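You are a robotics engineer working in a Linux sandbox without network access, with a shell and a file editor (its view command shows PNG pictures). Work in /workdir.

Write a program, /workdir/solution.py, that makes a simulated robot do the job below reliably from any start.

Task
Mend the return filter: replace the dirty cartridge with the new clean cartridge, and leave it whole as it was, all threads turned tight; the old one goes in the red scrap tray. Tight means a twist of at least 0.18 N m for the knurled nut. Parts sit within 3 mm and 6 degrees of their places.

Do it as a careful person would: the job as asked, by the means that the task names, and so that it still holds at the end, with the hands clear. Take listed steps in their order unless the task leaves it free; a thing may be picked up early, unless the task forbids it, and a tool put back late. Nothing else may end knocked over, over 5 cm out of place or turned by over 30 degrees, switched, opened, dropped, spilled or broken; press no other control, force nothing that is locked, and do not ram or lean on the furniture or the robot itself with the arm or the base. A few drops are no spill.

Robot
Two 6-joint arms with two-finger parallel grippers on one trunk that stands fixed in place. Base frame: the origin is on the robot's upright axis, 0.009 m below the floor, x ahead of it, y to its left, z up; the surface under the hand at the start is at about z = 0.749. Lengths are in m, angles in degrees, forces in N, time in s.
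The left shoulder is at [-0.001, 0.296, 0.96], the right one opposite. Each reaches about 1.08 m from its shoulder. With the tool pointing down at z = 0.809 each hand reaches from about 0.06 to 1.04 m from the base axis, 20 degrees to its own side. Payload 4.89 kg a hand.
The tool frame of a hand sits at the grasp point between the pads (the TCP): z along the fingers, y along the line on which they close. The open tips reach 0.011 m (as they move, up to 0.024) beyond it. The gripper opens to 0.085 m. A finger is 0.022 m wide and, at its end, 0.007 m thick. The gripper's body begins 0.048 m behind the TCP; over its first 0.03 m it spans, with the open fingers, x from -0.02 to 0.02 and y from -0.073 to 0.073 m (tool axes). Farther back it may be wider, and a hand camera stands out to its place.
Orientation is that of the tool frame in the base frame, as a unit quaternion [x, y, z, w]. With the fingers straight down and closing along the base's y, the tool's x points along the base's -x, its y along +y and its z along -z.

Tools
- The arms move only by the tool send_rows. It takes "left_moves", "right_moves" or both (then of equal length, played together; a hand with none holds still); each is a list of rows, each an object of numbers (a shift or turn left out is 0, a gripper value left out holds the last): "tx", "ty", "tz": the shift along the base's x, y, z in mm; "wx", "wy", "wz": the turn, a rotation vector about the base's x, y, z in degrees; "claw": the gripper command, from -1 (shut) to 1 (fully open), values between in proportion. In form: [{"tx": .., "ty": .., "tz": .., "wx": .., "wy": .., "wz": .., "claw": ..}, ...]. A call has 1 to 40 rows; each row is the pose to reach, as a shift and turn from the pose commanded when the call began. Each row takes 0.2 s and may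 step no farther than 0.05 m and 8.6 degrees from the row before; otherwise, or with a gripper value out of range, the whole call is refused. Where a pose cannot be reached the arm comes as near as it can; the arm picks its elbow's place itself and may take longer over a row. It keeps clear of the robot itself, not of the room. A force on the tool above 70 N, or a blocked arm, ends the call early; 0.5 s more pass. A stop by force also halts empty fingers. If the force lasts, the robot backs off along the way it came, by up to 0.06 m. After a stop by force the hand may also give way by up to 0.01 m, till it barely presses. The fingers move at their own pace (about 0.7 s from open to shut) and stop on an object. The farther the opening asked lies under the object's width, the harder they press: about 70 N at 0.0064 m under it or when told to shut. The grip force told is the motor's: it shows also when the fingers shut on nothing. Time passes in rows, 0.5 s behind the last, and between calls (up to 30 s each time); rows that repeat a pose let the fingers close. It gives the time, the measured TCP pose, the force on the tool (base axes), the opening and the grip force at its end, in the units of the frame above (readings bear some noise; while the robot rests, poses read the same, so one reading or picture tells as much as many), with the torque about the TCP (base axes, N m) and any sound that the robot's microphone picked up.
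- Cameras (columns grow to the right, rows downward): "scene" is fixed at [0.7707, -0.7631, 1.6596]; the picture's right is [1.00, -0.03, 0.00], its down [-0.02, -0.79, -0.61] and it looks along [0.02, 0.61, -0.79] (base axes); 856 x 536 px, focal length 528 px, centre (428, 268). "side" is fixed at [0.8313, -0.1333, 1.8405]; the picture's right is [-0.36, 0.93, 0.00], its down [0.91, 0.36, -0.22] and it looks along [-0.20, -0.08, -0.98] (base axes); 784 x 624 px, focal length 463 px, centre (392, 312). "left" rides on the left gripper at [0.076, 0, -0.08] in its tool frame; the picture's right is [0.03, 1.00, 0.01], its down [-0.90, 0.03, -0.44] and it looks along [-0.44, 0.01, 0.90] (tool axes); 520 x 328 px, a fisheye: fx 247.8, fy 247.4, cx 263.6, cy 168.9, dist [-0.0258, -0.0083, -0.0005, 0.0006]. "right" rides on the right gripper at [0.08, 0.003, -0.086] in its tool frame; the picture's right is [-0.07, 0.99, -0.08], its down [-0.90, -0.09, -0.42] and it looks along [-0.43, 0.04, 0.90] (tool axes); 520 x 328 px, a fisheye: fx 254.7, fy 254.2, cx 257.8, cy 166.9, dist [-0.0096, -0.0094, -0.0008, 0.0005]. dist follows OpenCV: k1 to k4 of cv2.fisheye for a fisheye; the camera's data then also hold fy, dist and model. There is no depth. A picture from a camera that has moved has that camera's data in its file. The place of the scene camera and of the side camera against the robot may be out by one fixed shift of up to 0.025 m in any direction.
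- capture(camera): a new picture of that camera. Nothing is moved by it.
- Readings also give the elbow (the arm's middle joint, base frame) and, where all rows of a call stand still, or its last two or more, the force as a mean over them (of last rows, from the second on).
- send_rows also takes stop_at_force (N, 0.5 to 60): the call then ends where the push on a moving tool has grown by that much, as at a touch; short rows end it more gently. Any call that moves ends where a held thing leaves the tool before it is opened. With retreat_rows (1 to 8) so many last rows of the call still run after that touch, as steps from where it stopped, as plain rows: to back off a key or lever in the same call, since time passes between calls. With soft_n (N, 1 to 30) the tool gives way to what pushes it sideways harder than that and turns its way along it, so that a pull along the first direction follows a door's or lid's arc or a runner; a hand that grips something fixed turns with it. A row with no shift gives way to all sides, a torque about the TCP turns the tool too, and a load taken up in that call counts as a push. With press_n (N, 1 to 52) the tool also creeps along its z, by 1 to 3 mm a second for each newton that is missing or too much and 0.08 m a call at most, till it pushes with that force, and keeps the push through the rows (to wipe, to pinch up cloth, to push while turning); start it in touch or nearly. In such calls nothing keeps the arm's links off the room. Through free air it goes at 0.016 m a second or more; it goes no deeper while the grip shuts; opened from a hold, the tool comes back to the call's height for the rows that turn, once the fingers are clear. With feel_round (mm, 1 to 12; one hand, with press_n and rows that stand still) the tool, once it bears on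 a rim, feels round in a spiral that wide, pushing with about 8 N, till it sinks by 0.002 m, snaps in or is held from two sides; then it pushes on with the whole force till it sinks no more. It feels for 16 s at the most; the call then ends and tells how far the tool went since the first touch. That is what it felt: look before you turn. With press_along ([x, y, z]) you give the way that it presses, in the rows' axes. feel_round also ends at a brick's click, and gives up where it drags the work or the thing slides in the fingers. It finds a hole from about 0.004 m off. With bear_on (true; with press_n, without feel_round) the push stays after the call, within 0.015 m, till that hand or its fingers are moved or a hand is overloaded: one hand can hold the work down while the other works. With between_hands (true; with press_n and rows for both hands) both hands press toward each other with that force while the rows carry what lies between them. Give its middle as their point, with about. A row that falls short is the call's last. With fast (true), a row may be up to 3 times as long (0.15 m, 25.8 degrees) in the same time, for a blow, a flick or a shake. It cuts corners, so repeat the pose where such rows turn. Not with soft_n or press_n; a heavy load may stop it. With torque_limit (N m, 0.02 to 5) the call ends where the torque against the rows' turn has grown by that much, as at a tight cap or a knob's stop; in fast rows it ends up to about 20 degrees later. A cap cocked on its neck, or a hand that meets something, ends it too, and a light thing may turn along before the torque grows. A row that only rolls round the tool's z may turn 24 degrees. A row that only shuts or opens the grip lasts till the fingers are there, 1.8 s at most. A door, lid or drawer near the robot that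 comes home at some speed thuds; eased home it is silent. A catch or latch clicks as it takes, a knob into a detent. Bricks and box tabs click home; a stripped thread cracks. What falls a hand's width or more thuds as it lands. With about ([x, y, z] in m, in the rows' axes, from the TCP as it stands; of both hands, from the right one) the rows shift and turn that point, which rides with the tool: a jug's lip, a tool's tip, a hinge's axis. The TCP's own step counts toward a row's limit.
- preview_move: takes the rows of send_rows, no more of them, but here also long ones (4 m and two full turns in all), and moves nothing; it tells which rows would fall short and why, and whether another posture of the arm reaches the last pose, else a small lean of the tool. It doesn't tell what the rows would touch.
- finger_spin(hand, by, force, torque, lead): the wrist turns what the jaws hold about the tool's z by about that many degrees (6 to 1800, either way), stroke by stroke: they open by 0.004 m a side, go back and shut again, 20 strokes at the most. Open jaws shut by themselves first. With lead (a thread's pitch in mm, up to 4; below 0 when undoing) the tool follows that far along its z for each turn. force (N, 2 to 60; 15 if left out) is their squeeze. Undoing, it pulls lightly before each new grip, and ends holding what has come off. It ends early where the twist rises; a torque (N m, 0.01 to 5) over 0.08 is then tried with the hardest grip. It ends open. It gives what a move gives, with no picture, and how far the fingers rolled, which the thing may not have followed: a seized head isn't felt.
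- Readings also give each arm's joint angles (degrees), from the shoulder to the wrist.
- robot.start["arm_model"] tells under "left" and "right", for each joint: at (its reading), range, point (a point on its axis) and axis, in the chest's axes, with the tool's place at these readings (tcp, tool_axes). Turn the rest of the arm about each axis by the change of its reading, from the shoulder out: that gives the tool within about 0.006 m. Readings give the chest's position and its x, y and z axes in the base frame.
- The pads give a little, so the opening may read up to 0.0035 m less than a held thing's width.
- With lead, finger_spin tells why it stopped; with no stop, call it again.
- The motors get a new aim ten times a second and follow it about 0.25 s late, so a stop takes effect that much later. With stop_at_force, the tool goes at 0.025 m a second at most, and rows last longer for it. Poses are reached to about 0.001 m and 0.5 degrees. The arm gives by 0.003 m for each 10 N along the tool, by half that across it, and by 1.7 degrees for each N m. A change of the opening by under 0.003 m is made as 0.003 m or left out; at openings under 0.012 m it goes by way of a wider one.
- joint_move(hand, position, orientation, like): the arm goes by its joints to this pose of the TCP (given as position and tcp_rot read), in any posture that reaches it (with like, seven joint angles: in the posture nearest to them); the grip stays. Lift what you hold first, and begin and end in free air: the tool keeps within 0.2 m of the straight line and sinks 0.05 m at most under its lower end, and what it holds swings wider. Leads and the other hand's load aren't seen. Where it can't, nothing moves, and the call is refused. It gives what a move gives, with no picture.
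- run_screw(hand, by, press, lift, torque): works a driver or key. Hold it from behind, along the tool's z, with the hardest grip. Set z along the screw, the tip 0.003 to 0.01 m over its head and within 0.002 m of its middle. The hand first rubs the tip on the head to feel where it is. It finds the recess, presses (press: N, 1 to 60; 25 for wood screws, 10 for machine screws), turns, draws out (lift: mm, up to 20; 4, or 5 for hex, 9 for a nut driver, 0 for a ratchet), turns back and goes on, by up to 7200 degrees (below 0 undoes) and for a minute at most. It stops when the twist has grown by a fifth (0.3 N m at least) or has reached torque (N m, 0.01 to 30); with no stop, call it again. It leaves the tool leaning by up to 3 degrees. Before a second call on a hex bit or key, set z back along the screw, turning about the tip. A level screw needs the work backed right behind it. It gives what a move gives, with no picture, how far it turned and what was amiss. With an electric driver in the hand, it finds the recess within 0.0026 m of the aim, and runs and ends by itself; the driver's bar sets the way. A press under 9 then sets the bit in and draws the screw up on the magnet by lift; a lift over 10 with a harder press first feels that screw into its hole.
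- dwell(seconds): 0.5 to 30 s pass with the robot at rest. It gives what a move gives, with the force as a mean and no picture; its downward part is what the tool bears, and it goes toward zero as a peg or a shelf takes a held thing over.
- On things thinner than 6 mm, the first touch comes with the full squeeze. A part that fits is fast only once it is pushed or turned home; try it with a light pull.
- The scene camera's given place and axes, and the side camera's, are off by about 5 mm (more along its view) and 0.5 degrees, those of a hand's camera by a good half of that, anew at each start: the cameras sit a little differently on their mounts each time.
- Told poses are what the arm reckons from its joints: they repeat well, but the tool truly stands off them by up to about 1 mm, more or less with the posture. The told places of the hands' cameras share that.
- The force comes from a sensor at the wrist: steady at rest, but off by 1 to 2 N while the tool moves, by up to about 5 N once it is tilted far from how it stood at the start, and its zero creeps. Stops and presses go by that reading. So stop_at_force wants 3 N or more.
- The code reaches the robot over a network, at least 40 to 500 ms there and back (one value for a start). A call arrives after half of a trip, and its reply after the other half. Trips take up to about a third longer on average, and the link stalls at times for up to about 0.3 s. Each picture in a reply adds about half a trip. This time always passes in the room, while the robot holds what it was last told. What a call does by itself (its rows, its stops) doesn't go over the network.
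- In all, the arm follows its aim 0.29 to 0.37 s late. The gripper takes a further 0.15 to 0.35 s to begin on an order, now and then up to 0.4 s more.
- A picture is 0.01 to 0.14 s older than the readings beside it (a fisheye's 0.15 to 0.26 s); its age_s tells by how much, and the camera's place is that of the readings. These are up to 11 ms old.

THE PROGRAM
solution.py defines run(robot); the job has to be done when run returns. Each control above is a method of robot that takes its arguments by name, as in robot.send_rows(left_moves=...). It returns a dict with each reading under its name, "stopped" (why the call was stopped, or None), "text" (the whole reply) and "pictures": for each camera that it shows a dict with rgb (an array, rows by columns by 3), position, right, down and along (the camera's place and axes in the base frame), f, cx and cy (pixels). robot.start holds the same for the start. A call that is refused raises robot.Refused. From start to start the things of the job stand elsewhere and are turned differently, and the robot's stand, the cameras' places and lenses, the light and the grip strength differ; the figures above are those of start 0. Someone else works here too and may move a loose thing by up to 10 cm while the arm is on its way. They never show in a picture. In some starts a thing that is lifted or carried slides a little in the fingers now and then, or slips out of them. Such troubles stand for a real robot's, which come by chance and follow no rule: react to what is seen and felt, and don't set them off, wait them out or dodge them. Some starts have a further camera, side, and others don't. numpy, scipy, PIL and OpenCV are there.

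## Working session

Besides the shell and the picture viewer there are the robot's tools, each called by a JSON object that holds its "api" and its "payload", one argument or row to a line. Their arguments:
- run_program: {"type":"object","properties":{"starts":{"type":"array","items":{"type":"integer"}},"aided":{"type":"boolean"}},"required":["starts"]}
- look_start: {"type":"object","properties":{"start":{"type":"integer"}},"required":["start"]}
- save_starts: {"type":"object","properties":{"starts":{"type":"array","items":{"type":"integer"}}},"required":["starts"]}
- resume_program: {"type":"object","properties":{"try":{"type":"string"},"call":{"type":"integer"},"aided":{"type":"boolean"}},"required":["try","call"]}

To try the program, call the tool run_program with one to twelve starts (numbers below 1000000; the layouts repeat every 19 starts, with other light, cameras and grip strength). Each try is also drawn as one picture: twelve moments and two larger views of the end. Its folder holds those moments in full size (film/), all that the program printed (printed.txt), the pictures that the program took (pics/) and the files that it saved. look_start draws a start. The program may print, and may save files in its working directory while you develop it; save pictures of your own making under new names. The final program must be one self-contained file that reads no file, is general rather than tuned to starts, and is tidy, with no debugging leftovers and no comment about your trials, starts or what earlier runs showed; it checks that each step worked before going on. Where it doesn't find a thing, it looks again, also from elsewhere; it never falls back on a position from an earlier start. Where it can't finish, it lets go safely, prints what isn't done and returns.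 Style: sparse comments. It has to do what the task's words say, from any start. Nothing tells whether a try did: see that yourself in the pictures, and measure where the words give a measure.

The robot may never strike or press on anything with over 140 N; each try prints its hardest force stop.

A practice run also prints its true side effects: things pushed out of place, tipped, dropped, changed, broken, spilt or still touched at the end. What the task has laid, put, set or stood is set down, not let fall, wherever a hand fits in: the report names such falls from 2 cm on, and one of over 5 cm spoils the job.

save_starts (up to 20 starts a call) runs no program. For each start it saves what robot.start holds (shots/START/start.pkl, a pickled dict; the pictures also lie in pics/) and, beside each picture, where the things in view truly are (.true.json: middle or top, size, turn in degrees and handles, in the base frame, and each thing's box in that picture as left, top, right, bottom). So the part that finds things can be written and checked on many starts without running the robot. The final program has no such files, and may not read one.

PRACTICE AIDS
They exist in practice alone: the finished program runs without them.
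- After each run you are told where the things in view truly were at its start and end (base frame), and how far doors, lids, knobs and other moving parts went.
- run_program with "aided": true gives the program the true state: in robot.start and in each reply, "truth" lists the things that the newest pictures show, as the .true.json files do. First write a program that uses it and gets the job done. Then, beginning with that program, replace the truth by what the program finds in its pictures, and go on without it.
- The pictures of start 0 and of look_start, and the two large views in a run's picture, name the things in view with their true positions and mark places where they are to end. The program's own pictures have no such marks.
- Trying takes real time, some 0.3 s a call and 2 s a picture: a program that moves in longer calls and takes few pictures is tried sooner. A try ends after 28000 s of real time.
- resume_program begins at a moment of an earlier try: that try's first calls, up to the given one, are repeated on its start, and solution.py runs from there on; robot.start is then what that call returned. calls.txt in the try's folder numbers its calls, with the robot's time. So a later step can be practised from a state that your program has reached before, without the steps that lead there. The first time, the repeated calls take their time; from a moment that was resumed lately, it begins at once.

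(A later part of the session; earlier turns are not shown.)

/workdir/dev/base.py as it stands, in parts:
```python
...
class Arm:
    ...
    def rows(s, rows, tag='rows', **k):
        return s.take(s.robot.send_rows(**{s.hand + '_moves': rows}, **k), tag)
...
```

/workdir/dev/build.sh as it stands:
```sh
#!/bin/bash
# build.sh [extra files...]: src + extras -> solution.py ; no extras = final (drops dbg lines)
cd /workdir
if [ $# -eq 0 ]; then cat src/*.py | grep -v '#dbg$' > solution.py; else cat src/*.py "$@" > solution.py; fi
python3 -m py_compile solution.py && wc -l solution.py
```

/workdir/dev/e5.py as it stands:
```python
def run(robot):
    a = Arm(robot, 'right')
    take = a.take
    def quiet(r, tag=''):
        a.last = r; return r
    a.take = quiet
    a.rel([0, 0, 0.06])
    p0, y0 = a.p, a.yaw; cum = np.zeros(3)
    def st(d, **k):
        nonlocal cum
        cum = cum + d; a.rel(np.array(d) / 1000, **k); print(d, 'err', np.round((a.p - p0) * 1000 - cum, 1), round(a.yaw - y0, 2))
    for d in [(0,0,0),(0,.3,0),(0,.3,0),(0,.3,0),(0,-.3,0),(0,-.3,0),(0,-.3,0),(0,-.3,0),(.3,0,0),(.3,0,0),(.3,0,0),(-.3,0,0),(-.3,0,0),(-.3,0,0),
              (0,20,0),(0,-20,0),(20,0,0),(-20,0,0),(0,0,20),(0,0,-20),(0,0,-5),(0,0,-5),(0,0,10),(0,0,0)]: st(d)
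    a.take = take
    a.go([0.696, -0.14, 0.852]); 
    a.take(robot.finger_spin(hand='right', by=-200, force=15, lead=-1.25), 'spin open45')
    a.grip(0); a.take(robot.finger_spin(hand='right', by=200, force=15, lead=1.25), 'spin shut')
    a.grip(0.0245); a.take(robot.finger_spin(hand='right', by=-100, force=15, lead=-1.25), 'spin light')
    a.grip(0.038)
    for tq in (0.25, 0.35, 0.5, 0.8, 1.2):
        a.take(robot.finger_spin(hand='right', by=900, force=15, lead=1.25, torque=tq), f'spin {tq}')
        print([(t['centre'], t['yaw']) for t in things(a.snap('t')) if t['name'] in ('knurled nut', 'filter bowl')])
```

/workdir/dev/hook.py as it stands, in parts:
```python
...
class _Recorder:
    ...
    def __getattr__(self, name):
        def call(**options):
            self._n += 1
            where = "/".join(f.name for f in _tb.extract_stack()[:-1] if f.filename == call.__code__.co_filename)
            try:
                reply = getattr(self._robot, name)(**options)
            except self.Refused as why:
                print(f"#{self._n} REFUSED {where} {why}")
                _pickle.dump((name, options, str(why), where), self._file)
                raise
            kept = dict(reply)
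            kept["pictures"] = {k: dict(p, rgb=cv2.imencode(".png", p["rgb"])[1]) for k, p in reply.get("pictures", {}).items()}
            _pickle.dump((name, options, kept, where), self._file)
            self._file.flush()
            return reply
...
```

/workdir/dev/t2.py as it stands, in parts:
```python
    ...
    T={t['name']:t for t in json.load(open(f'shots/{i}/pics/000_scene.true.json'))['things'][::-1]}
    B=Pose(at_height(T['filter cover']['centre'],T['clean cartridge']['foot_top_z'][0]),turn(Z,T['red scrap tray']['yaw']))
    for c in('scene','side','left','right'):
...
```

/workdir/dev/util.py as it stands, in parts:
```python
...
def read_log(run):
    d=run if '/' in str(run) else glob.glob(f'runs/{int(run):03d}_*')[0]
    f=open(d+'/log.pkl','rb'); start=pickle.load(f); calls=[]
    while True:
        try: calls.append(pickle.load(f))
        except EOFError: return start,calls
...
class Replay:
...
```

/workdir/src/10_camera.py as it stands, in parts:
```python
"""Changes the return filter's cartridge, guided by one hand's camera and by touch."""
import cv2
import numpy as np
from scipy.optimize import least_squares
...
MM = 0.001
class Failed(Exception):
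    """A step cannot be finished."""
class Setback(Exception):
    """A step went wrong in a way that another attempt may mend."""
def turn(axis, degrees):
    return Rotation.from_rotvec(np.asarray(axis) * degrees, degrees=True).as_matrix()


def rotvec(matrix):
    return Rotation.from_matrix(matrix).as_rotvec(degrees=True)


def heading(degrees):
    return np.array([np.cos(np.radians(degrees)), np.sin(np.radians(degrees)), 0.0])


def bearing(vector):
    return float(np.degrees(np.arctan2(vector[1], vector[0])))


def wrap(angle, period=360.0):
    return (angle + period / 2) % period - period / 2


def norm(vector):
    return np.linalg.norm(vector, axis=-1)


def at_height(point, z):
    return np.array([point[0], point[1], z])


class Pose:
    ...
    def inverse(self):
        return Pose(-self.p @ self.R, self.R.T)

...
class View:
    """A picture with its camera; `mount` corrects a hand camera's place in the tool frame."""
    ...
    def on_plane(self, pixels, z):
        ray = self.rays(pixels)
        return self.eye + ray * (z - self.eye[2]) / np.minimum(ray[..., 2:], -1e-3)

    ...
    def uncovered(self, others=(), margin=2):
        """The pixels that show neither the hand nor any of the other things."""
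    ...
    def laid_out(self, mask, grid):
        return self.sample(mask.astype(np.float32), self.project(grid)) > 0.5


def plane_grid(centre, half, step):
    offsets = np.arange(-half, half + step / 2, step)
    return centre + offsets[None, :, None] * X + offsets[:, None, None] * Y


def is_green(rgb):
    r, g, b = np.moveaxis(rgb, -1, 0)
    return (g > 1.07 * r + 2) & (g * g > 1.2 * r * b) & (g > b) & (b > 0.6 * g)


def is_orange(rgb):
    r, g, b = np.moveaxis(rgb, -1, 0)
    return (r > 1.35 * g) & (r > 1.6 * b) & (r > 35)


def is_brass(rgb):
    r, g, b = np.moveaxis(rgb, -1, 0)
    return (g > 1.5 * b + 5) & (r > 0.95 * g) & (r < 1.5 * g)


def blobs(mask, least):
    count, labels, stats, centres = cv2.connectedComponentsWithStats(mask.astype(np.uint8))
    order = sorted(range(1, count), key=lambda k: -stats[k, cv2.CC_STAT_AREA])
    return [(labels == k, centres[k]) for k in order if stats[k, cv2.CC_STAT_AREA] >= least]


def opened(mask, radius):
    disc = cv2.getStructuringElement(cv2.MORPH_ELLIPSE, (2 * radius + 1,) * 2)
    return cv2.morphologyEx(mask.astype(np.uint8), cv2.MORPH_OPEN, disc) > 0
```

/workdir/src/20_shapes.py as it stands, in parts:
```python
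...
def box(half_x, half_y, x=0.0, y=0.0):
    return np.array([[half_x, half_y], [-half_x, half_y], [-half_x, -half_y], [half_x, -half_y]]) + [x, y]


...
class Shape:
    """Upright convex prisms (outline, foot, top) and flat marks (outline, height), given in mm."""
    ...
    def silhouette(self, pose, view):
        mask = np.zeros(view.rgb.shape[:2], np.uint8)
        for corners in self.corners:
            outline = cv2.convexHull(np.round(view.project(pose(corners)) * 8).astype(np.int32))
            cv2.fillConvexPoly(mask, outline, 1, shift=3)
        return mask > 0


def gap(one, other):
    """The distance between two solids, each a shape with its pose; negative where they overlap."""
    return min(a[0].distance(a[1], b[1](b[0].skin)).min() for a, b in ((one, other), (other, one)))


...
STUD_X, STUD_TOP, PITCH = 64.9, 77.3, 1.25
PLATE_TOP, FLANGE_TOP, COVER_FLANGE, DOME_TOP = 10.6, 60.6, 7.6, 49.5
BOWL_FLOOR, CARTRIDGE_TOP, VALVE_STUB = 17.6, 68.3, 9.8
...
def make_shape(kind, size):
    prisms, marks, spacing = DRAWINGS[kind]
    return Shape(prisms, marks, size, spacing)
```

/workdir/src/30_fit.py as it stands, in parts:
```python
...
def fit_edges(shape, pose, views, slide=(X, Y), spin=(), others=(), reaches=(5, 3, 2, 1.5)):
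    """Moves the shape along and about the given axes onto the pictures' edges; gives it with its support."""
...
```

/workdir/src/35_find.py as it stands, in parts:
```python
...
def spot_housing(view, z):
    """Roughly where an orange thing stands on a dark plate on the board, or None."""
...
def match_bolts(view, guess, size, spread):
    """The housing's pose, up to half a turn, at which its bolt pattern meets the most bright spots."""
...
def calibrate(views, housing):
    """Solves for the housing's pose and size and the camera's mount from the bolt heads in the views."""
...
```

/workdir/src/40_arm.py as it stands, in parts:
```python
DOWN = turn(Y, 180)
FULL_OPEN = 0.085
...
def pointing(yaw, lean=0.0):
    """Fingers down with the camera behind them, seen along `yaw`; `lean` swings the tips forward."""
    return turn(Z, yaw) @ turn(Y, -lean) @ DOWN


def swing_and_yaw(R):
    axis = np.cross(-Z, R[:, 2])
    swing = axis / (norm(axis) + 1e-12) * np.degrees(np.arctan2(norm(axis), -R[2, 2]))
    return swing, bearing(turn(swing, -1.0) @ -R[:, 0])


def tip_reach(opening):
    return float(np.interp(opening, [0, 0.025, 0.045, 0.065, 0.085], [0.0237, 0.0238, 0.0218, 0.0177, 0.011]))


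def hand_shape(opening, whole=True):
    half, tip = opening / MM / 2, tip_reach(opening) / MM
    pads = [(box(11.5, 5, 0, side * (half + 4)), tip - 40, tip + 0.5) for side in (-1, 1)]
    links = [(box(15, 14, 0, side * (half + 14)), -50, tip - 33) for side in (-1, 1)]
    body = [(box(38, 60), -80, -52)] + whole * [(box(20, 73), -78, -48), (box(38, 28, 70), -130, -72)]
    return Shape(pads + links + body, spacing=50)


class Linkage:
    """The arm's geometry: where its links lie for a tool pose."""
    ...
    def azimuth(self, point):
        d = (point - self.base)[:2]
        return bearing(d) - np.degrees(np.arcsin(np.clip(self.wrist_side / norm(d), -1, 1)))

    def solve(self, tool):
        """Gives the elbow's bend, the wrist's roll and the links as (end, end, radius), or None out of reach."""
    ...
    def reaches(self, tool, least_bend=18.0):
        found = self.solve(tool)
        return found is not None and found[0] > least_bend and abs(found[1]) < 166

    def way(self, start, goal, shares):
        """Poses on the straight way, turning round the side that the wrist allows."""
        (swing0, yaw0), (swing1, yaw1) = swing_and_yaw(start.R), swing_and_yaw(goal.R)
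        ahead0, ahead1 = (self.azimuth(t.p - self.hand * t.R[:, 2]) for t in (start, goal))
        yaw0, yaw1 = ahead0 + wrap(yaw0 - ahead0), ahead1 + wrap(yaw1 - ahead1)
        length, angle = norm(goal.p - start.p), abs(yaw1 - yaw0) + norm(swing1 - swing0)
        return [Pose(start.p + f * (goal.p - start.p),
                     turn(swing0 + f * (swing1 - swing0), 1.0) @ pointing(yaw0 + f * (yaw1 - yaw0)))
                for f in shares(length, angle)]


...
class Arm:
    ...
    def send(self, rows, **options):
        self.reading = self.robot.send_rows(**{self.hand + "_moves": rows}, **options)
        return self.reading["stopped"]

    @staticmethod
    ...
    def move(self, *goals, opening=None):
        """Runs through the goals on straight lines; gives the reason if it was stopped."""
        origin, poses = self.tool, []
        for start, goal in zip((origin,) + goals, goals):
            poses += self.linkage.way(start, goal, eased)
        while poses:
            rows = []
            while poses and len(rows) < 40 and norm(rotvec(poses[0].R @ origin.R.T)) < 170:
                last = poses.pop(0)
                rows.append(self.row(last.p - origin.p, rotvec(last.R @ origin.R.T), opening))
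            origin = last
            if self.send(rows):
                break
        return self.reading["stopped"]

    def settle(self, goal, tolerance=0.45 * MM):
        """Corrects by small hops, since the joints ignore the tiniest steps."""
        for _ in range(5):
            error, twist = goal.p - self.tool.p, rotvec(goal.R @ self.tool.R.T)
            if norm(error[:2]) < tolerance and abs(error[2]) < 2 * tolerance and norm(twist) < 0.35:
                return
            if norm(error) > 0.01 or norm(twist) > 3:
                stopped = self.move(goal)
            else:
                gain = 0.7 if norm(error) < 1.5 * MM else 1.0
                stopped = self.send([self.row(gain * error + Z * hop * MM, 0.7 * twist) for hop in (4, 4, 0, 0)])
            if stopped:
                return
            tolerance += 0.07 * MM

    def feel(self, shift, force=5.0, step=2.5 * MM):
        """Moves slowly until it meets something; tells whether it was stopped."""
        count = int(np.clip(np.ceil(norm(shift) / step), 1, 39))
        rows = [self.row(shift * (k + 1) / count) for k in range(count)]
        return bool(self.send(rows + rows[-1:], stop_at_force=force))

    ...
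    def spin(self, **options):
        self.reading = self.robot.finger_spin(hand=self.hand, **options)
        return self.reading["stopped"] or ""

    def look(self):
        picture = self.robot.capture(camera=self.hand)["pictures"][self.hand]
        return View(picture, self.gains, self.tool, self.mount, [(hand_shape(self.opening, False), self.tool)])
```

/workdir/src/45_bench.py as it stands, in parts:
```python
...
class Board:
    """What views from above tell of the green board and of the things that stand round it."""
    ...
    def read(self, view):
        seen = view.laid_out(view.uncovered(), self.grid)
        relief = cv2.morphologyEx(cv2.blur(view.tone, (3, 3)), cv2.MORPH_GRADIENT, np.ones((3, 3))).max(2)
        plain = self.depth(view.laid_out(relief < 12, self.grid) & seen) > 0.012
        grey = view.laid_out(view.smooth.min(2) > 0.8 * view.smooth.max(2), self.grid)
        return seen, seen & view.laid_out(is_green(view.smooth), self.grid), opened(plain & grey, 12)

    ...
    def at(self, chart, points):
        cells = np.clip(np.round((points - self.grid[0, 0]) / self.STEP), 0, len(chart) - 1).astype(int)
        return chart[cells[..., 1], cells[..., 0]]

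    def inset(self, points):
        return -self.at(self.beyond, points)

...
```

```bash
cd /workdir
python3 - <<'E'
def sub(f,a,b):
    s=open(f).read(); assert a in s,(f,a); open(f,'w').write(s.replace(a,b,1))
sub('src/10_camera.py','import cv2\n','from functools import lru_cache\n\nimport cv2\n')
sub('src/40_arm.py','def hand_shape(','@lru_cache(maxsize=64)\ndef hand_shape(')
sub('src/40_arm.py','''        self.reading = self.robot.send_rows(**{self.hand + "_moves": rows}, **options)
''','''        self.reading = self.robot.send_rows(**{self.hand + "_moves": rows}, **options)
        dbg_reply(self, options)  #dbg
''')
sub('src/40_arm.py','''        self.reading = self.robot.finger_spin(hand=self.hand, **options)
''','''        self.reading = self.robot.finger_spin(hand=self.hand, **options)
        dbg_reply(self, options)  #dbg
''')
E
cat > dev/sub.py <<'E'
def sub(f,a,b):
    import glob
    f=glob.glob(f'/workdir/src/{f}*')[0] if f.isdigit() else f
    s=open(f).read(); assert s.count(a)==1,(f,s.count(a),a); open(f,'w').write(s.replace(a,b,1))
E
cat > src/50_scene.py <<'E'


TRAY_RIM, TRAY_FLOOR = 30, 4
SEATS = {"cartridge": BOWL_FLOOR, "valve": BOWL_FLOOR + CARTRIDGE_TOP - VALVE_STUB, "cover": FLANGE_TOP,
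         "nut": FLANGE_TOP + COVER_FLANGE}
# The least turn about its axis after which a thing is the same again; round things have none.
SYMMETRY = {"housing": 180, "tray": 180, "cover": 180, "valve": 60}


class Thing:
    def __init__(self, name, kind, shape, seat=None):
        self.name, self.kind, self.shape, self.seat = name, kind, shape, seat
        self.pose, self.seated, self.missing = None, False, True

    @property
    def solid(self):
        return self.shape, self.pose

    @property
    def middle(self):
        return self.pose(self.shape.middle)

    @property
    def spin(self):
        return (Z,) if self.kind in SYMMETRY or self.pose.tilt > 20 else ()


def best_fit(shape, starts, views, **options):
    return max((fit_edges(shape, start, views, **options) for start in starts), key=lambda fit: fit[1])


def turned(pose, degrees):
    return Pose(pose.p, pose.R @ turn(Z, degrees))


class Scene:
    """Where the things of the job are."""

    def __init__(self, board, housing, size):
        def part(name, kind, x=0.0):
            return Thing(name, kind, make_shape(kind, size), Pose(np.array([x, 0, SEATS[kind]]) * self.unit))

        self.board, self.size, self.unit = board, size, size * MM
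        self.housing = Thing("filter bowl", "housing", make_shape("housing", size))
        self.tray = Thing("scrap tray", "tray", None)
        self.nuts = [part("near nut", "nut", -STUD_X), part("far nut", "nut", STUD_X)]
        self.cover, self.valve = part("cover", "cover"), part("bypass valve", "valve")
        self.dirty, self.clean = part("dirty cartridge", "cartridge"), part("clean cartridge", "cartridge")
        fitted = [*self.nuts, self.cover, self.valve, self.dirty]
        self.things = [self.housing, self.tray, self.clean, *fitted]
        for thing in fitted:
            thing.seated, thing.missing = True, False
        self.place(self.housing, housing)

    def place(self, thing, pose):
        thing.pose, thing.missing = pose, False
        for part in self.things:
            if thing is self.housing and part.seated:
                part.pose = pose * part.seat

    def solids(self, *but):
        return [thing.solid for thing in self.things if not thing.missing and thing not in but]

    def room(self, solids, *but):
        """How far the solids stay from the board and from the things on it."""
        lowest = min(pose(shape.skin)[:, 2].min() for shape, pose in solids)
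        near = [other for other in self.solids(*but) if other[1](other[0].skin)[:, 2].max() > lowest - 0.05]
        return min([lowest - self.board.z] + [gap(one, other) for one in solids for other in near])

    def colour(self, kind, view):
        """The pixels whose colour such a thing may have."""
        rgb = view.smooth
        if kind in SYMMETRY:
            return is_brass(rgb) if kind == "valve" else is_orange(rgb)
        green = is_green(rgb)
        fitting = rgb.max(2) < 0.85 * np.median(rgb[green][:, 1] if green.sum() > 500 else rgb)
        if kind == "cartridge":
            fitting |= self.board.inset(view.on_plane(np.indices(green.shape[::-1]).T, self.board.z)) > 0.006
        return fitting & ~green & ~is_orange(rgb)

    def coloured(self, thing, pose, views):
        """The share of the thing's outline, laid at this pose, that is filled with its colour."""
        shares = [self.colour(thing.kind, view)[thing.shape.silhouette(pose, view) & view.uncovered()]
                  for view in views]
        return np.concatenate(shares + [[0]]).mean()

    def confirm(self, thing, view):
        """Refines the place of a thing that should be in the view; tells whether it is there."""
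        starts = [thing.pose] + [thing.pose.shifted(heading(a) * 5 * MM) for a in range(0, 360, 60)]
        for tried in (starts[:1], starts):
            pose, support = best_fit(thing.shape, tried, [view], spin=thing.spin, others=self.solids(thing))
            if support > 0.6:
                break
        share = 1 if thing is self.housing or thing.seated else self.coloured(thing, pose, [view])
        dbg_pose("confirm", thing, pose, support, share)  #dbg
        if support < 0.48 or share < 0.55:
            return False
        self.place(thing, pose)
        return True

    def confirm_seated(self, part, views):
        """Measures how high a part sits on its seat; gives None if it is not there."""
        seat, others = self.housing.pose * part.seat, self.solids(part)
        starts = [turned(seat, yaw).shifted(Z * rise * MM) for rise in ((0, 4, 8) if part.kind == "nut" else (0,))
                  for yaw in ((0, 20, -20) if part.kind == "valve" else (0,))]
        pose, support = best_fit(part.shape, starts, views, slide=(Z,), spin=(Z,) * (part.kind in SYMMETRY),
                                 others=others)
        shifted, support = fit_edges(part.shape, pose, views, others=others, reaches=(2, 1.5))
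        dbg_pose("seated", part, pose, support, (seat.inverse() * shifted).p / MM, (seat.inverse() * pose).yaw)  #dbg
        if support < 0.45:
            return None
        part.seated = True
        self.place(part, pose if part.kind == "nut" else Pose(seat.p, pose.R))
        return pose.p[2] - seat.p[2]

    def hints(self, thing, view):
        """Places in the view where the thing might be, the likeliest first."""
        middle = thing.shape.height / 2 if thing.shape else TRAY_RIM * MM / 2
        mask = opened(self.colour(thing.kind, view) & view.uncovered(self.solids(thing)), 1)
        area = {"nut": 500, "valve": 550, "cartridge": 2600, "cover": 7000, "housing": 8000, "tray": 19000}
        found = []
        for blob, centre in blobs(mask, 25):
            spot = view.on_plane(centre, self.board.z + middle)
            ratio = blob.sum() * (norm(spot - view.eye) / MM / view.focal[0]) ** 2 / area[thing.kind]
            astray = max(-self.board.inset(spot), 0)
            if 0.25 < ratio < 2.5 and astray < 0.2:
                found.append((abs(np.log(ratio)) + (astray > 0) + 5 * astray, spot))
        return [spot for _, spot in sorted(found, key=lambda item: item[0])]

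    def patch(self, thing, spot, views, heights, half):
        """The cells round the spot that show the thing's colour at all these heights in most views."""
        grid = plane_grid(at_height(spot, self.board.z), half, MM)
        masks = [(view.uncovered(self.solids(thing), 0), self.colour(thing.kind, view)) for view in views]
        taken = np.ones(grid.shape[:2], bool)
        for height in heights:
            seen, shown = np.sum([[view.laid_out(m, grid + Z * height) for m in (free, free & colour)]
                                  for view, (free, colour) in zip(views, masks)], 0)
            taken &= shown > 0.7 * seen
        found = blobs(opened(~opened(~taken, 4), 2), 60)
        return grid[found[0][0]] if found else None

    def recognise(self, thing, spot, views):
        """Tries to make the thing out near the spot."""
        if thing is self.tray:
            return self.measure_tray(spot, views)
        shape = thing.shape
        cells = self.patch(thing, spot, views, [shape.height / 2], shape.radius + 0.03)
        if cells is None:
            return False
        starts = [Pose(cells.mean(0), turn(Z, self.housing.pose.yaw + yaw))
                  for yaw in range(0, SYMMETRY.get(thing.kind, 1), 15)]
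        pose, support = best_fit(shape, starts, views, spin=(Z,) * (thing.kind in SYMMETRY),
                                 others=self.solids(thing), reaches=(9, 6, 4, 2, 1.5))
        share = self.coloured(thing, pose, views)
        dbg_pose("recognise", thing, pose, support, share)  #dbg
        if support < 0.48 or share < 0.55:
            return False
        self.place(thing, pose)
        return True

    def measure_tray(self, spot, views):
        cells = self.patch(self.tray, spot, views, [2 * MM, TRAY_RIM * MM], 0.13)
        if cells is None:
            return False
        (x, y), (length, width), yaw = cv2.minAreaRect(np.float32(cells[:, :2] / MM))
        dbg("tray", x, y, length, width, yaw, len(cells) / length / width)  #dbg
        if len(cells) < 0.75 * length * width or min(length, width) < 95:
            return False
        self.tray.shape = Shape([(box(length / 2, width / 2), 0, TRAY_RIM)], spacing=4)
        self.place(self.tray, Pose([x * MM, y * MM, self.board.z], turn(Z, yaw)))
        return True
E
cat > src/55_survey.py <<'E'


BENCH_Z = 0.749
LOOKOUT = 0.37


def ready_arm(robot):
    """Chooses the arm nearer to the filter and draws the other back; gives it with the filter's rough place."""
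    arms = [Arm(robot, hand) for hand in ("right", "left")]
    pictures = robot.start["pictures"]

    def views():
        yield from (View(pictures[name]) for name in ("scene", "side") if name in pictures)
        for arm in arms:
            arm.withdraw(BENCH_Z)
        yield View(robot.capture(camera="scene")["pictures"]["scene"])
        for arm in arms:
            for across in (0.0, 0.6, 1.2):
                arm.move(Pose([0.55, across * arm.linkage.base[1], BENCH_Z + LOOKOUT], DOWN))
                yield arm.look()
            arm.withdraw(BENCH_Z)

    for view in views():
        guess = spot_housing(view, BENCH_Z)
        if guess is not None:
            worker, idle = sorted(arms, key=lambda arm: norm(guess - arm.linkage.base))
            idle.withdraw(BENCH_Z)
            return worker, guess
    raise Failed("the filter was not found")


def look_over(arm, guess):
    ahead = arm.linkage.azimuth(guess)
    above = Pose(guess + Z * LOOKOUT, turn(Z, ahead))
    arm.move(Pose(at_height(arm.tool.p, above.p[2]), arm.tool.R), opening=FULL_OPEN)
    views = []
    for offset in ((-0.2, -0.25, 0), (0.08, -0.28, 0), (0.08, 0, 0), (-0.1, 0.25, 0), (-0.25, 0, 0), (0, 0, 0)):
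        goal = Pose(above(offset), pointing(ahead))
        arm.move(arm.linkage.within_reach(goal))
        views.append(arm.look())
    return views


def touch_board(arm, board, views, guess):
    """Feels the board's height on a bare spot well away from the filter."""
    bare = np.all([view.laid_out(is_green(view.smooth), board.grid) for view in views[-1:]], 0)
    spots = board.spots(guess)
    spot = spots[np.argmax(np.minimum(board.at(board.depth(bare), spots), norm(spots - guess) - 0.08))]
    down = Pose(spot + Z * 0.055, pointing(arm.linkage.azimuth(spot)))
    arm.move(down.shifted(Z * 0.2), down, opening=0.025)
    touched = arm.feel(-Z * 0.06)
    z = arm.tool.p[2] - tip_reach(arm.opening)
    arm.move(down.shifted(Z * 0.12))
    if not touched:
        raise Failed("the board was not felt")
    return z


def survey(arm, guess):
    """Measures the board, the filter and the hand camera's mount."""
    high = look_over(arm, guess)
    guess = at_height(guess, touch_board(arm, Board(high, guess), high, guess))
    for view in high[::-1]:
        housing = match_bolts(view, guess, 0.98, 0.06)
        if housing is None:
            continue
        ahead = arm.linkage.azimuth(housing.p)
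        housing, close = Pose(housing.p, turn(Z, ahead + wrap(housing.yaw - ahead, 180))), []
        for side, lean in ((0, 0), (90, 0), (0, -25), (-90, 0)):
            yaw = housing.yaw + side
            goal = Pose(housing.p + Z * 0.17 + heading(yaw) * 0.035, pointing(yaw, lean))
            if arm.linkage.reaches(goal):
                arm.move(goal, opening=FULL_OPEN)
                close.append(arm.look())
        housing, size, arm.mount, agreeing = calibrate(high + close, housing)
        dbg("calibrated", housing.p, housing.yaw, size, arm.mount / MM, agreeing)  #dbg
        if agreeing >= 14:
            return Scene(Board(high, housing.p), housing, size), high[::-1]
    raise Failed("the filter could not be measured")
E
cat > src/60_hand.py <<'E'


# For each part in mm: its width in the fingers, the tips' height over its foot, the play before they shut,
# and how far it slides along its seat.
GRIPS = {"nut": (25.3, 9.5, 14, 9.1), "cover": (23.6, 52.5, 18, 41), "valve": (23.6, 14.5, 18, VALVE_STUB),
         "cartridge": (42.8, 49, 20, FLANGE_TOP - BOWL_FLOOR)}
LEANS = (0, 10, -10, 20, -20, 30, -30)


class Hand:
    """Moves, finds, takes and puts things with one arm."""

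    def __init__(self, arm, scene):
        self.arm, self.scene, self.linkage = arm, scene, arm.linkage
        self.held, self.hold = None, None

    def load(self, tool, opening=None):
        solids = [(hand_shape(round(opening or self.arm.opening, 3)), tool)]
        return solids + [(self.held.shape, tool * self.hold)] if self.held else solids

    def risk(self, tool):
        return self.scene.board.risk(self.linkage.solve(tool)[2])

    def check(self, stopped=None):
        if self.held:
            part = self.held
            part.pose = self.arm.tool * self.hold
            if self.arm.opening < 0.45 * GRIPS[part.kind][0] * self.scene.unit:
                self.held, part.missing = None, True
                raise Setback(f"the {part.name} slipped out of the fingers")
        if stopped:
            raise Setback(f"the arm was stopped: {stopped}")

    def travel(self, goal, opening=None):
        """Goes to the goal on the lowest arch that clears everything."""
        way = self.linkage.way(self.arm.tool, goal, lambda length, angle: np.linspace(0, 1, 2 + int(
            length / 0.012 + angle / 8)))
        lifts = np.arange(0, 0.25, 0.01)
        unsure = any(thing.missing for thing in self.scene.things)
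        wide = max(opening or 0, self.arm.opening)
        for i, pose in enumerate(way):
            raised = (pose.shifted(Z * lift) for lift in lifts)
            way[i] = next((p for p in raised if (not unsure or p.p[2] > self.scene.board.z + 0.15)
                           and self.scene.room(self.load(p, wide), self.held) > 0.014), pose.shifted(Z * lifts[-1]))
        heights, corners = np.array([pose.p[2] for pose in way]), [0]
        while corners[-1] < len(way) - 1:
            rise = heights[corners[-1] + 1:] - heights[corners[-1]]
            steps = np.arange(1, len(rise) + 1)
            corners.append(corners[-1] + steps[np.argmax(rise / steps + 1e-6 * steps)])
        if norm(way[0].p - self.arm.tool.p) > MM:
            self.check(self.arm.move(way[0]))
        self.check(self.arm.move(*[way[i] for i in corners[1:]], goal, opening=opening))

    def rise(self, by):
        self.check(self.arm.move(self.arm.tool.shifted(Z * by)))

    def look_at(self, spot, distance, side=0.0):
        ahead = self.linkage.azimuth(spot)
        aims = [turn(np.cross(heading(ahead), Z), lean) @ pointing(ahead + side) for lean in range(0, 60, 10)]
        poses = [Pose(spot - distance * R[:, 2], R) for R in aims]
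        poses = [pose for pose in poses if self.linkage.reaches(pose)] or [self.linkage.within_reach(poses[3])]
        self.travel(poses[0], FULL_OPEN)
        return self.arm.look()

    def find(self, thing, views=()):
        """Searches in the given views, then from ever more places."""
        scene, tried = self.scene, []
        centre = at_height((thing.pose or scene.housing.pose).p, scene.board.z)

        def outlooks():
            yield from views
            for offset, side in ((0, 0), (0.12, 60), (-0.12, -60), (0.3, 0), (0, 120)):
                yield self.look_at(centre + scene.housing.pose.R[:, 0] * offset, 0.34, side)

        for view in outlooks():
            fresh = [spot for spot in scene.hints(thing, view) if all(norm(spot - old) > 0.02 for old in tried)]
            for spot in fresh[:1]:
                tried.append(spot)
                distance = 0.15 if scene.board.inset(spot) > 0 and thing is not scene.tray else 0.25
                if scene.recognise(thing, spot, [self.look_at(spot, distance, side) for side in (-70, 70, 0)]):
                    return
        raise Failed(f"the {thing.name} was not found")

    def expect(self, thing, view):
        if not self.scene.confirm(thing, view):
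            thing.missing = True
            raise Setback(f"the {thing.name} is not where it was")

    def regard(self, part):
        view = self.arm.look()
        self.expect(self.scene.housing if part.seated else part, view)
        if part.seated and self.scene.confirm_seated(part, [view]) is None:
            part.seated, part.missing = False, True
            raise Setback(f"the {part.name} is not on its seat")

    def grip_pose(self, part, yaw, lean):
        """The tool's pose in the part's frame."""
        width, tips = (value * self.scene.unit for value in GRIPS[part.kind][:2])
        bite, R = (part.shape.height - tips) / 2, pointing(yaw, lean)
        pinch = Z * (tips + bite + 4 * MM * abs(np.sin(np.radians(lean))))
        return Pose(pinch - R[:, 2] * (tip_reach(width) - bite), R)

    def open_for(self, part):
        width, _, play, _ = GRIPS[part.kind]
        return width * self.scene.unit + play * MM

    def choose_grip(self, part, leans):
        options = []
        for rank, lean in enumerate(leans):
            for yaw in range(0, 360, 60 if part.kind in SYMMETRY else 15):
                grip = self.grip_pose(part, yaw, lean)
                tool = part.pose * grip
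                if self.linkage.reaches(tool) and self.linkage.reaches(tool.shifted(Z * 0.06), 10):
                    veer = abs(wrap(swing_and_yaw(tool.R)[1] - self.scene.housing.pose.yaw))
                    options.append((rank + veer / 100 + 20 * self.risk(tool), grip))
        options.sort(key=lambda option: option[0])
        for least in (5 * MM, 2 * MM, 0):
            for _, grip in options:
                others = [thing for thing in self.scene.things if part.seated and thing.seated]
                hand = self.load(part.pose * grip, self.open_for(part))
                if self.scene.room(hand, part) > 0 and self.scene.room(
                        hand, part, *others, self.scene.housing if part.seated else None) > least:
                    return grip
        raise Failed(f"the {part.name} lies where the hand cannot take it")

    def reach_round(self, part, leans=LEANS):
        """Brings the open fingers round the part; gives the part's pose in the tool frame."""
        for _ in range(3):
            grip, before = self.choose_grip(part, leans), part.pose
            self.travel((part.pose * grip).shifted(Z * 0.05), self.open_for(part))
            self.regard(part)
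            if norm(part.pose.p - before.p) < 0.01 and norm(rotvec(part.pose.R @ before.R.T)) < 15:
                break
        goal = part.pose * grip
        depth = part.pose(part.shape.skin)[:, 2].max() - goal.p[2] + 0.029
        self.arm.settle(goal.shifted(Z * depth))
        if self.arm.feel(Z * (goal.p[2] - self.arm.tool.p[2])):
            self.rise(0.04)
            raise Setback(f"the fingers met something on their way round the {part.name}")
        return grip.inverse().shifted((goal.p - self.arm.tool.p) @ goal.R * [1, 0, 1])

    def take(self, part, hold):
        """Checks that the shut fingers have the part, and draws it off its seat."""
        width, _, _, travel = (value * self.scene.unit for value in GRIPS[part.kind])
        dbg("take", part.name, self.arm.opening, width, hold.p)  #dbg
        if abs(self.arm.opening - width) > 2.5 * MM:
            self.arm.grip(self.open_for(part))
            self.rise(0.04)
            raise Setback(f"the fingers did not close on the {part.name}")
        seated, part.seated = part.seated, False
        self.held, self.hold = part, hold
        if seated:
            self.check(self.arm.feel(Z * (6 * MM if part.kind == "nut" else travel + 6 * MM), 55, 5 * MM))

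    def pick(self, part, leans=LEANS):
        hold = self.reach_round(part, leans)
        self.arm.grip(0)
        self.take(part, hold)

    def regard_held(self, view):
        """Measures whether the part has slid in the fingers."""
        part, tool = self.held, self.arm.tool
        across, hinge, along = tool.R.T
        pose, support = fit_edges(part.shape, part.pose, [view], (across, along), (hinge,))
        slid, tipped = tool.R.T @ (pose(part.shape.middle) - part.middle), rotvec(pose.R @ part.pose.R.T) @ hinge
        dbg_pose("held", part, pose, support, slid / MM, tipped)  #dbg
        if support > 0.35 and (norm(slid) > 2.5 * MM or abs(tipped) > 5):
            self.hold = tool.inverse() * pose

    def tool_for(self, pose):
        return pose * self.hold.inverse()

    def hover(self, pose, height):
        self.travel(self.tool_for(pose).shifted(Z * height))
        view = self.arm.look()
        self.regard_held(view)
        return view

    def lower(self, pose, force=5.0):
        """Lowers the held part until it bears; gives how far above the pose that was."""
        goal = self.tool_for(pose)
        self.arm.feel(Z * (goal.p[2] - self.arm.tool.p[2] - 6 * MM), force)
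        self.check()
        dbg("lowered", self.held.name, (self.arm.tool.p - goal.p) / MM)  #dbg
        return self.arm.tool.p[2] - goal.p[2]

    def let_go(self):
        part, self.held = self.held, None
        self.arm.grip(self.open_for(part))
        self.rise(0.05)

    def set_down(self, pose):
        part = self.held
        self.check(self.arm.move(self.tool_for(pose).shifted(Z * 0.012)))
        if self.lower(pose, 4) > 8 * MM:
            self.rise(0.02)
            raise Setback(f"something is in the way of the {part.name}")
        part.pose = Pose(at_height(part.pose.p, pose.p[2]), pose.R)
        self.let_go()

    def park(self):
        """Stands the held part on the nearest free spot of the board."""
        part, scene = self.held, self.scene
        level = turn(Z, part.pose.yaw)
        for margin, risk in ((0.045, 0.005), (0.04, 0.03), (0.02, 1.0)):
            for spot in scene.board.spots(part.pose.p):
                pose = Pose(spot, level)
                tool = self.tool_for(pose)
                if (self.linkage.reaches(tool.shifted(Z * 0.06)) and self.risk(tool) < risk
                        and all(gap((part.shape, pose), other) > margin for other in scene.solids(part))
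                        and scene.room(self.load(tool.shifted(Z * 0.012), FULL_OPEN)[:1], part) > 0.018):
                    self.hover(pose, 0.02)
                    self.set_down(pose)
                    return self.regard(part)
        raise Failed(f"there is no room to put the {part.name} down")

    def insert(self):
        """Lowers the held part onto its seat, feeling round for the way in."""
        part, scene = self.held, self.scene
        travel = GRIPS[part.kind][3] * scene.unit
        rest = travel if part.kind == "nut" else 0.0
        self.expect(scene.housing, self.hover(scene.housing.pose * part.seat, travel + 0.025))
        seat, height = (scene.housing.pose * part.seat).shifted(Z * rest), travel - rest
        for radius, angle in [(0, 0), (0, 0)] + [(r, a) for r in (1.2, 2.4) for a in range(0, 360, 60)]:
            aim = seat.shifted(heading(seat.yaw + angle) * radius * MM)
            self.arm.settle(self.tool_for(aim).shifted(Z * (height + 4 * MM)))
            height = self.lower(aim)
            if height < 2 * MM:
                part.seated = True
                return
        raise Setback(f"the {part.name} does not go onto its seat")
E
cat > src/70_job.py <<'E'


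TIGHT = 0.33


class Job:
    def __init__(self, hand):
        self.hand, self.arm, self.scene = hand, hand.arm, hand.scene

    def attempt(self, step, part):
        """Repeats a step after a setback, first emptying the hand and finding what has gone astray."""
        for _ in range(8):
            try:
                if self.hand.held:
                    self.hand.park()
                for thing in self.scene.things:
                    if thing.missing:
                        self.hand.find(thing)
                return step(self, part)
            except Setback as setback:
                print(f"{setback}; trying again")
        raise Failed(f"too many setbacks with the {part.name}")

    def unscrew(self, nut):
        if not nut.seated:
            return
        hold = self.hand.reach_round(nut, (0,))
        for _ in range(6):
            if "come off" in self.arm.spin(by=-1800, lead=-PITCH):
                self.hand.take(nut, hold)
                return self.hand.park()
        self.hand.rise(0.04)
        raise Setback(f"the {nut.name} does not come off")

    def lay_aside(self, part):
        if part.seated:
            self.hand.pick(part)
            self.hand.park()

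    def tray_places(self, hold):
        """Poses of the old cartridge in the tray that the arm reaches with this hold, each with its cost."""
        tray, linkage = self.scene.tray, self.arm.linkage
        play = np.r_[tray.shape.prisms[0][0].max(0) - self.scene.dirty.shape.radius - 0.02, 0]
        places = []
        for offset in (np.array([x, y, 0]) for x in (0, -1, 1) for y in (0, -1, 1)):
            for yaw in range(0, 360, 15):
                pose = Pose(tray.pose(offset * play + Z * TRAY_FLOOR * MM), turn(Z, yaw))
                tool = pose * hold.inverse()
                if linkage.reaches(tool) and linkage.reaches(tool.shifted(Z * 0.05), 10):
                    places.append((self.hand.risk(tool) + 0.004 * norm(offset), pose))
        return sorted(places, key=lambda place: place[0])

    def scrap(self, part):
        hand, tray = self.hand, self.scene.tray
        if not part.seated and tray.shape.distance(tray.pose, at_height(part.middle, tray.middle[2])) < -0.01:
            return
        costs = {}
        for lean in range(-40, 41, 5):
            for cost, _ in self.tray_places(hand.grip_pose(part, 0, lean).inverse())[:1]:
                costs[lean] = cost + 0.0002 * abs(lean)
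        dbg("leans", {k: round(v, 3) for k, v in costs.items()})  #dbg
        hand.pick(part, sorted(costs, key=costs.get))
        places = self.tray_places(hand.hold)
        if not places:
            raise Setback("the tray cannot be reached with this hold")
        hand.expect(tray, hand.hover(places[0][1], 0.045))
        hand.set_down(places[0][1])
        hand.regard(part)

    def fit(self, part):
        if not part.seated:
            self.hand.pick(part)
            self.hand.insert()
            self.hand.let_go()
        self.hand.regard(part)

    def screw_on(self, nut):
        if nut.seated:
            self.hand.reach_round(nut, (0,))
        else:
            self.hand.pick(nut)
            self.hand.insert()
            self.hand.held = None
        for _ in range(5):
            if "torque asked" in self.arm.spin(by=1800, lead=PITCH, torque=TIGHT):
                break
        self.hand.rise(0.05)
        self.hand.regard(nut)


def run(robot):
    arm, guess = ready_arm(robot)
    scene, views = survey(arm, guess)
    hand = Hand(arm, scene)
    job = Job(hand)
    dbg_job(job)  #dbg
    for thing in (scene.tray, scene.clean):
        hand.find(thing, views[:1])
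    steps = [(Job.unscrew, scene.nuts[0]), (Job.unscrew, scene.nuts[1]), (Job.lay_aside, scene.cover),
             (Job.lay_aside, scene.valve), (Job.scrap, scene.dirty), (Job.fit, scene.clean), (Job.fit, scene.valve),
             (Job.fit, scene.cover), (Job.screw_on, scene.nuts[0]), (Job.screw_on, scene.nuts[1])]
    try:
        for step, part in steps:
            dbg("=====", step.__name__, part.name)  #dbg
            job.attempt(step, part)
    except Failed as why:
        print("FAILED", why)
    arm.move(arm.tool.shifted(Z * 0.15))
E
python3 - <<'E'
import sys; sys.path.insert(0,'dev')
from sub import sub
sub('40','''    def way(self''','''    def within_reach(self, tool):
        back = heading(bearing(self.base - tool.p))
        nearer = (tool.shifted(back * by) for by in np.arange(0, 0.5, 0.01))
        return next((pose for pose in nearer if self.reaches(pose)), tool)

    def way(self''')
sub('40','''    def settle(self''','''    def withdraw(self, bench_z):
        rest = at_height(self.linkage.base + X * 0.36, bench_z + 0.45)
        self.move(Pose(at_height(self.tool.p, rest[2]), DOWN), Pose(rest, DOWN))

    def settle(self''')
sub('40','''            poses += self.linkage.way(start, goal, eased)
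''','''            if not poses or norm(goal.p - start.p) > MM or norm(rotvec(goal.R @ start.R.T)) > 0.5:
                poses += self.linkage.way(start, goal, eased)
''')
sub('dev/hook.py','''            kept = dict(reply)
''','''            kept = dict(reply)
            _S.n, _S.truth = self._n, reply.get("truth") or _S.truth
''')
E
cat > dev/dbg.py <<'E'


class _S:
    n, truth, job, quiet = 0, None, None, False


def _fmt(x):
    if isinstance(x, (float, np.floating)): return f"{x:.4g}"
    if isinstance(x, np.ndarray): return "[" + " ".join(f"{v:.4f}" if np.abs(x).max() < 1.3 and abs(x[-1]) > 0.7 and len(x) == 3 and x[0] > 0.3 else f"{v:.2g}" for v in x) + "]"
    if isinstance(x, dict): return " ".join(f"{k}:{v}" for k, v in x.items())
    return str(x)


def dbg(*a):
    if not _S.quiet: print(f"#{_S.n}", *map(_fmt, a), file=_S.out, flush=True)


def dbg_job(job):
    _S.job = job


def dbg_reply(arm, options):
    r = arm.reading
    s = r["stopped"] or ""
    if "by" in options or s and "changed by as much" not in s:
        dbg("   reply t", r["t"], options, arm.tool.p, "w", arm.opening, "F", r[arm.hand + "_ft_force"], s)
    extra = [l for l in r["text"].split("\n") if not l.startswith(("left", "right", "chest", "t:", "stops so", "stopped in row", "truth"))]
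    if extra and "by" not in options: dbg("   text", str(extra)[:300])


def dbg_pose(tag, thing, pose, *more):
    m = pose(thing.shape.middle)
    key = "knurled nut" if thing.kind == "nut" else thing.name
    near = [t for t in _S.truth or [] if key in t["name"] and "centre" in t]
    note = ""
    if near:
        t = min(near, key=lambda t: norm(t["centre"] - m))
        note = f"| err {np.round((m - t['centre']) / MM, 1)} true yaw {t['yaw']} tilt {t['tilt']}"
    dbg(tag, thing.name, m, f"yaw {pose.yaw:.1f} tilt {pose.tilt:.0f}", *more, note)


_S.out = open("dbg.txt", "w")
E
cat >> dev/util.py <<'E'
import sys
exec(open('dev/dbg.py').read().replace('open("dbg.txt", "w")','sys.stdout'))
def replay(d,stop=None,quiet=False):
    r=Replay(d,stop); _S.quiet=quiet
    try: run(r)
    except Diverged as e: print('diverged',e)
    _S.quiet=False
    return _S.job
E
sed -i 's/            s.truth=r.get(.truth.) or s.truth/            _S.n=s.n; _S.truth=r.get("truth") or _S.truth/' dev/util.py
dev/build.sh dev/dbg.py dev/hook.py
```

```text
1359 solution.py
```

{"api": "run_program", "payload": {
  "starts": [0],
  "aided": true
}}

```text
start 0: the program crashed; ended at 34 s after 17 calls; force stops 0; side effects: none; picture: runs/011_start0/film.png
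truly, at the start (base frame, m): clean cartridge middle [0.913, -0.3, 0.791], turned -47.0 degrees; filter cover middle [0.74, -0.188, 0.85], turned -47.0 degrees; knurled nut middle [0.696, -0.14, 0.835], turned 72.0 degrees; knurled nut middle [0.784, -0.235, 0.834], turned 86.0 degrees; red scrap tray top [0.993, -0.431, 0.761], turned -47.0 degrees; water jug middle [0.593, -0.327, 0.804], turned 155.0 degrees
truly, at the end (base frame, m): clean cartridge middle [0.913, -0.3, 0.791], turned -47.0 degrees; filter cover middle [0.74, -0.188, 0.85], turned -47.0 degrees; knurled nut middle [0.696, -0.14, 0.835], turned 72.0 degrees; knurled nut middle [0.784, -0.235, 0.834], turned 86.0 degrees; red scrap tray top [0.993, -0.431, 0.761], turned -47.0 degrees; return filter board middle [0.915, -0.244, 0.753], turned -47.0 degrees; filter bowl middle [0.74, -0.188, 0.796], turned -47.0 degrees; leaflet middle [1.106, -0.027, 0.882], turned -46.0 degrees; red scrap tray middle [0.993, -0.431, 0.773], turned -47.0 degrees; water jug middle [0.593, -0.327, 0.804], turned 155.0 degrees
cpu 1.44794361
Traceback (most recent call last):
  File "solution.py", line 1357, in run
    _run(_Recorder(robot))
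    ~~~~^^^^^^^^^^^^^^^^^^
  File "solution.py", line 1263, in run
    scene, views = survey(arm, guess)
                   ~~~~~~^^^^^^^^^^^^
  File "solution.py", line 922, in survey
    guess = at_height(guess, touch_board(arm, Board(high, guess), high, guess))
                             ~~~~~~~~~~~^^^^^^^^^^^^^^^^^^^^^^^^^^^^^^^^^^^^^^
  File "solution.py", line 915, in touch_board
    raise Failed("the board was not felt")
<run_path>.Failed: the board was not felt
```

```bash
cd /workdir && wc -l src/*; cat > dev/calls.py <<'E'
from util import *
start,calls=read_log(sys.argv[1]); a,b=int(sys.argv[2]),int(sys.argv[3])
for n,(name,k,r,where) in list(enumerate(calls,1))[a-1:b]:
    if isinstance(r,str) or name=='capture': print(n,name,where[8:],r if isinstance(r,str) else ''); continue
    h=k.get('hand') or ('left' if 'left_moves' in k else 'right'); rows=k.get(h+'_moves',[])
    R=Rotation.from_quat(r[h+'_tcp_rot']).as_matrix(); sw,yaw=swing_and_yaw(R)
    print(n,'/'.join(where.split('/')[-4:-1]),len(rows),[round(v,1) for v in rows[-1].values()] if rows else '',{a:b for a,b in k.items() if 'moves' not in a and a!='hand'} or '','t',r['t'],r[h+'_position'],f'y{yaw:.0f} s{norm(sw):.1f}','w',r[h+'_gripper_width'],'F',r[h+'_ft_force'],(r['stopped'] or '')[:int(sys.argv[4]) if len(sys.argv)>4 else 25])
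E
python3 dev/calls.py runs/011_start0 13 18 200
```

```text
  187 src/10_camera.py
  118 src/20_shapes.py
   48 src/30_fit.py
  102 src/35_find.py
  183 src/40_arm.py
   51 src/45_bench.py
  171 src/50_scene.py
   79 src/55_survey.py
  231 src/60_hand.py
  108 src/70_job.py
 1278 total
13 survey/look_over/move 11 [246.1, 42.5, 0.5, -0.0, 0.1, 0.1]  t 23.8 [0.7367, -0.1687, 1.1191] y10 s0.1 w 0.0851 F [-0.3, 0.3, -0.7] 
14 capture survey/look_over/look 
15 survey/touch_board/move 19 [204.9, -20.4, -315.1, 0.1, 0.0, -3.3, -0.4]  t 27.2 [0.8933, -0.1848, 1.03] y7 s0.3 w 0.0249 F [-0.2, 0.4, -0.4] 
16 survey/touch_board/feel 25 [-0.0, -0.0, -60.0, 0.0, 0.0, 0.0] {'stop_at_force': 5.0} t 32.9 [0.893, -0.1851, 0.9701] y7 s0.3 w 0.0249 F [0.3, 0.1, 0.4] 
17 survey/touch_board/move 5 [48.6, -4.0, -46.1, 0.2, 0.1, -0.9]  t 34.4 [0.9294, -0.1887, 0.9336] y7 s0.4 w 0.0249 F [-0.3, 1.1, -0.4] 
```

```bash
cd /workdir && python3 - <<'E'
import sys; sys.path.insert(0,'dev')
from util import *
s,c=read_log('runs/011_start0'); print(c[14][2]['text']); print(list(c[14][2]))
K=Linkage(s,'right')
print(K.solve(Pose([0.8933,-0.1848,1.03],pointing(7)))[:2],K.solve(Pose([0.9294,-0.1887,0.9336],pointing(7)))[:2])
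E
cat runs/011_start0/dbg.txt
```

```text
t: 27.2
left_position: [0.4201, 0.4204, 1.1987]
left_tcp_rot: [-0.001, 1.0, 0.0, 0.0]
left_ft_force: [0.1, 0.1, 0.1]
left_moment: [0.0, 0.02, 0.0]
left_gripper_width: 0.0851
left_finger_force: 0.1
left_joint angles: [-21.9, -20.5, 0.0, 98.3, 77.8, 90.0, -21.8]
left_elbow: [-0.0751, 0.3579, 1.358]
right_position: [0.8933, -0.1848, 1.03]
right_tcp_rot: [-0.063, 0.998, -0.002, 0.001]
right_ft_force: [-0.2, 0.4, -0.4]
right_moment: [-0.06, -0.01, 0.0]
right_gripper_width: 0.0249
right_finger_force: 0.1
right_joint angles: [6.9, 66.1, 0.0, 3.2, 69.3, 90.2, -0.2]
right_elbow: [0.445, -0.366, 1.1329]
right hand out of reach, approached as far as the arm can: row 8 (row 8: joint 3 at its end (1 is at the shoulder); short by 0.025 m and 0.0 degrees)
right joints allow a turn about the tool's z of: [170.0, -170.0]
chest position: [-0.0001, 0.0001, 0.9599]
chest axes: [[1.0, 0.0, 0.0001], [0.0, 1.0, -0.0001], [-0.0001, 0.0001, 1.0]]
['stopped', 'text', 't', 'left_position', 'left_tcp_rot', 'left_ft_force', 'left_moment', 'left_gripper_width', 'left_finger_force', 'left_joint angles', 'left_elbow', 'right_position', 'right_tcp_rot', 'right_ft_force', 'right_moment', 'right_gripper_width', 'right_finger_force', 'right_joint angles', 'right_elbow', 'right hand out of reach, approached as far as the arm can', "right joints allow a turn about the tool's z of", 'chest position', 'chest axes', 'truth', 'pictures']Traceback (most recent call last):
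  File "<stdin>", line 5, in <module>
TypeError: 'NoneType' object is not subscriptable
```

```bash
cd /workdir && python3 - <<'E'
import sys; sys.path.insert(0,'dev')
from sub import sub
sub('40','if self.reaches(pose)), tool)','if self.reaches(pose, 8)), tool)')
sub('40','np.arange(0, 0.5, 0.01))','np.arange(0, 0.4, 0.004))')
sub('40','''            if self.send(rows):
                break
        return self.reading["stopped"]
''','''            if self.send(rows) or norm(self.tool.p - last.p) > 0.008:
                return self.reading["stopped"] or "out of reach"
        return None
''')
sub('40','last = poses.pop(0)','last = self.linkage.within_reach(poses.pop(0))')
sub('55','''    bare = np.all([view.laid_out(is_green(view.smooth), board.grid) for view in views[-1:]], 0)
    spots = board.spots(guess)
    spot = spots[np.argmax(np.minimum(board.at(board.depth(bare), spots), norm(spots - guess) - 0.08))]
''','''    spots = board.spots(guess)
    bare = board.at(board.depth(view.laid_out(is_green(view.smooth), board.grid)), spots)
    spot = spots[np.argmax(np.minimum(np.minimum(bare, 0.06), norm(spots - guess) - 0.1)
                           - 0.05 * norm(spots - guess) - 0.02 * norm(spots - arm.linkage.base))]
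''')
sub('55','def touch_board(arm, board, views, guess)','def touch_board(arm, board, view, guess)')
sub('55','Board(high, guess), high, guess','Board(high, guess), high[-1], guess')
sub('60','raised = (pose.shifted(Z * lift) for lift in lifts)','raised = (self.linkage.within_reach(pose.shifted(Z * lift)) for lift in lifts)')
E
dev/build.sh dev/dbg.py dev/hook.py
```

```text
1360 solution.py
```

{"api": "run_program", "payload": {
  "starts": [0],
  "aided": true
}}

```text
start 0: the program ran to its end; ended at 1001 s after 200 calls; force stops 0; side effects: none; picture: runs/012_start0/film.png
truly, at the start (base frame, m): clean cartridge middle [0.913, -0.3, 0.791], turned -47.0 degrees; filter cover middle [0.74, -0.188, 0.85], turned -47.0 degrees; knurled nut middle [0.696, -0.14, 0.835], turned 72.0 degrees; knurled nut middle [0.784, -0.235, 0.834], turned 86.0 degrees; red scrap tray top [0.993, -0.431, 0.761], turned -47.0 degrees; water jug middle [0.593, -0.327, 0.804], turned 155.0 degrees
truly, at the end (base frame, m): clean cartridge middle [0.739, -0.189, 0.809], turned -48.0 degrees; filter cover middle [0.739, -0.189, 0.85], turned -47.0 degrees; knurled nut middle [0.695, -0.141, 0.834], turned 168.0 degrees; knurled nut middle [0.782, -0.236, 0.834], turned -172.0 degrees; dirty cartridge middle [0.974, -0.409, 0.796], turned 120.0 degrees; red scrap tray top [0.993, -0.431, 0.761], turned -47.0 degrees; filter bowl middle [0.738, -0.188, 0.796], turned -47.0 degrees; return filter board middle [0.915, -0.244, 0.753], turned -47.0 degrees; water jug middle [0.593, -0.327, 0.804], turned 155.0 degrees; red scrap tray middle [0.993, -0.431, 0.773], turned -47.0 degrees; leaflet middle [1.106, -0.027, 0.882], turned -46.0 degrees
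cpu 9.548455988
```

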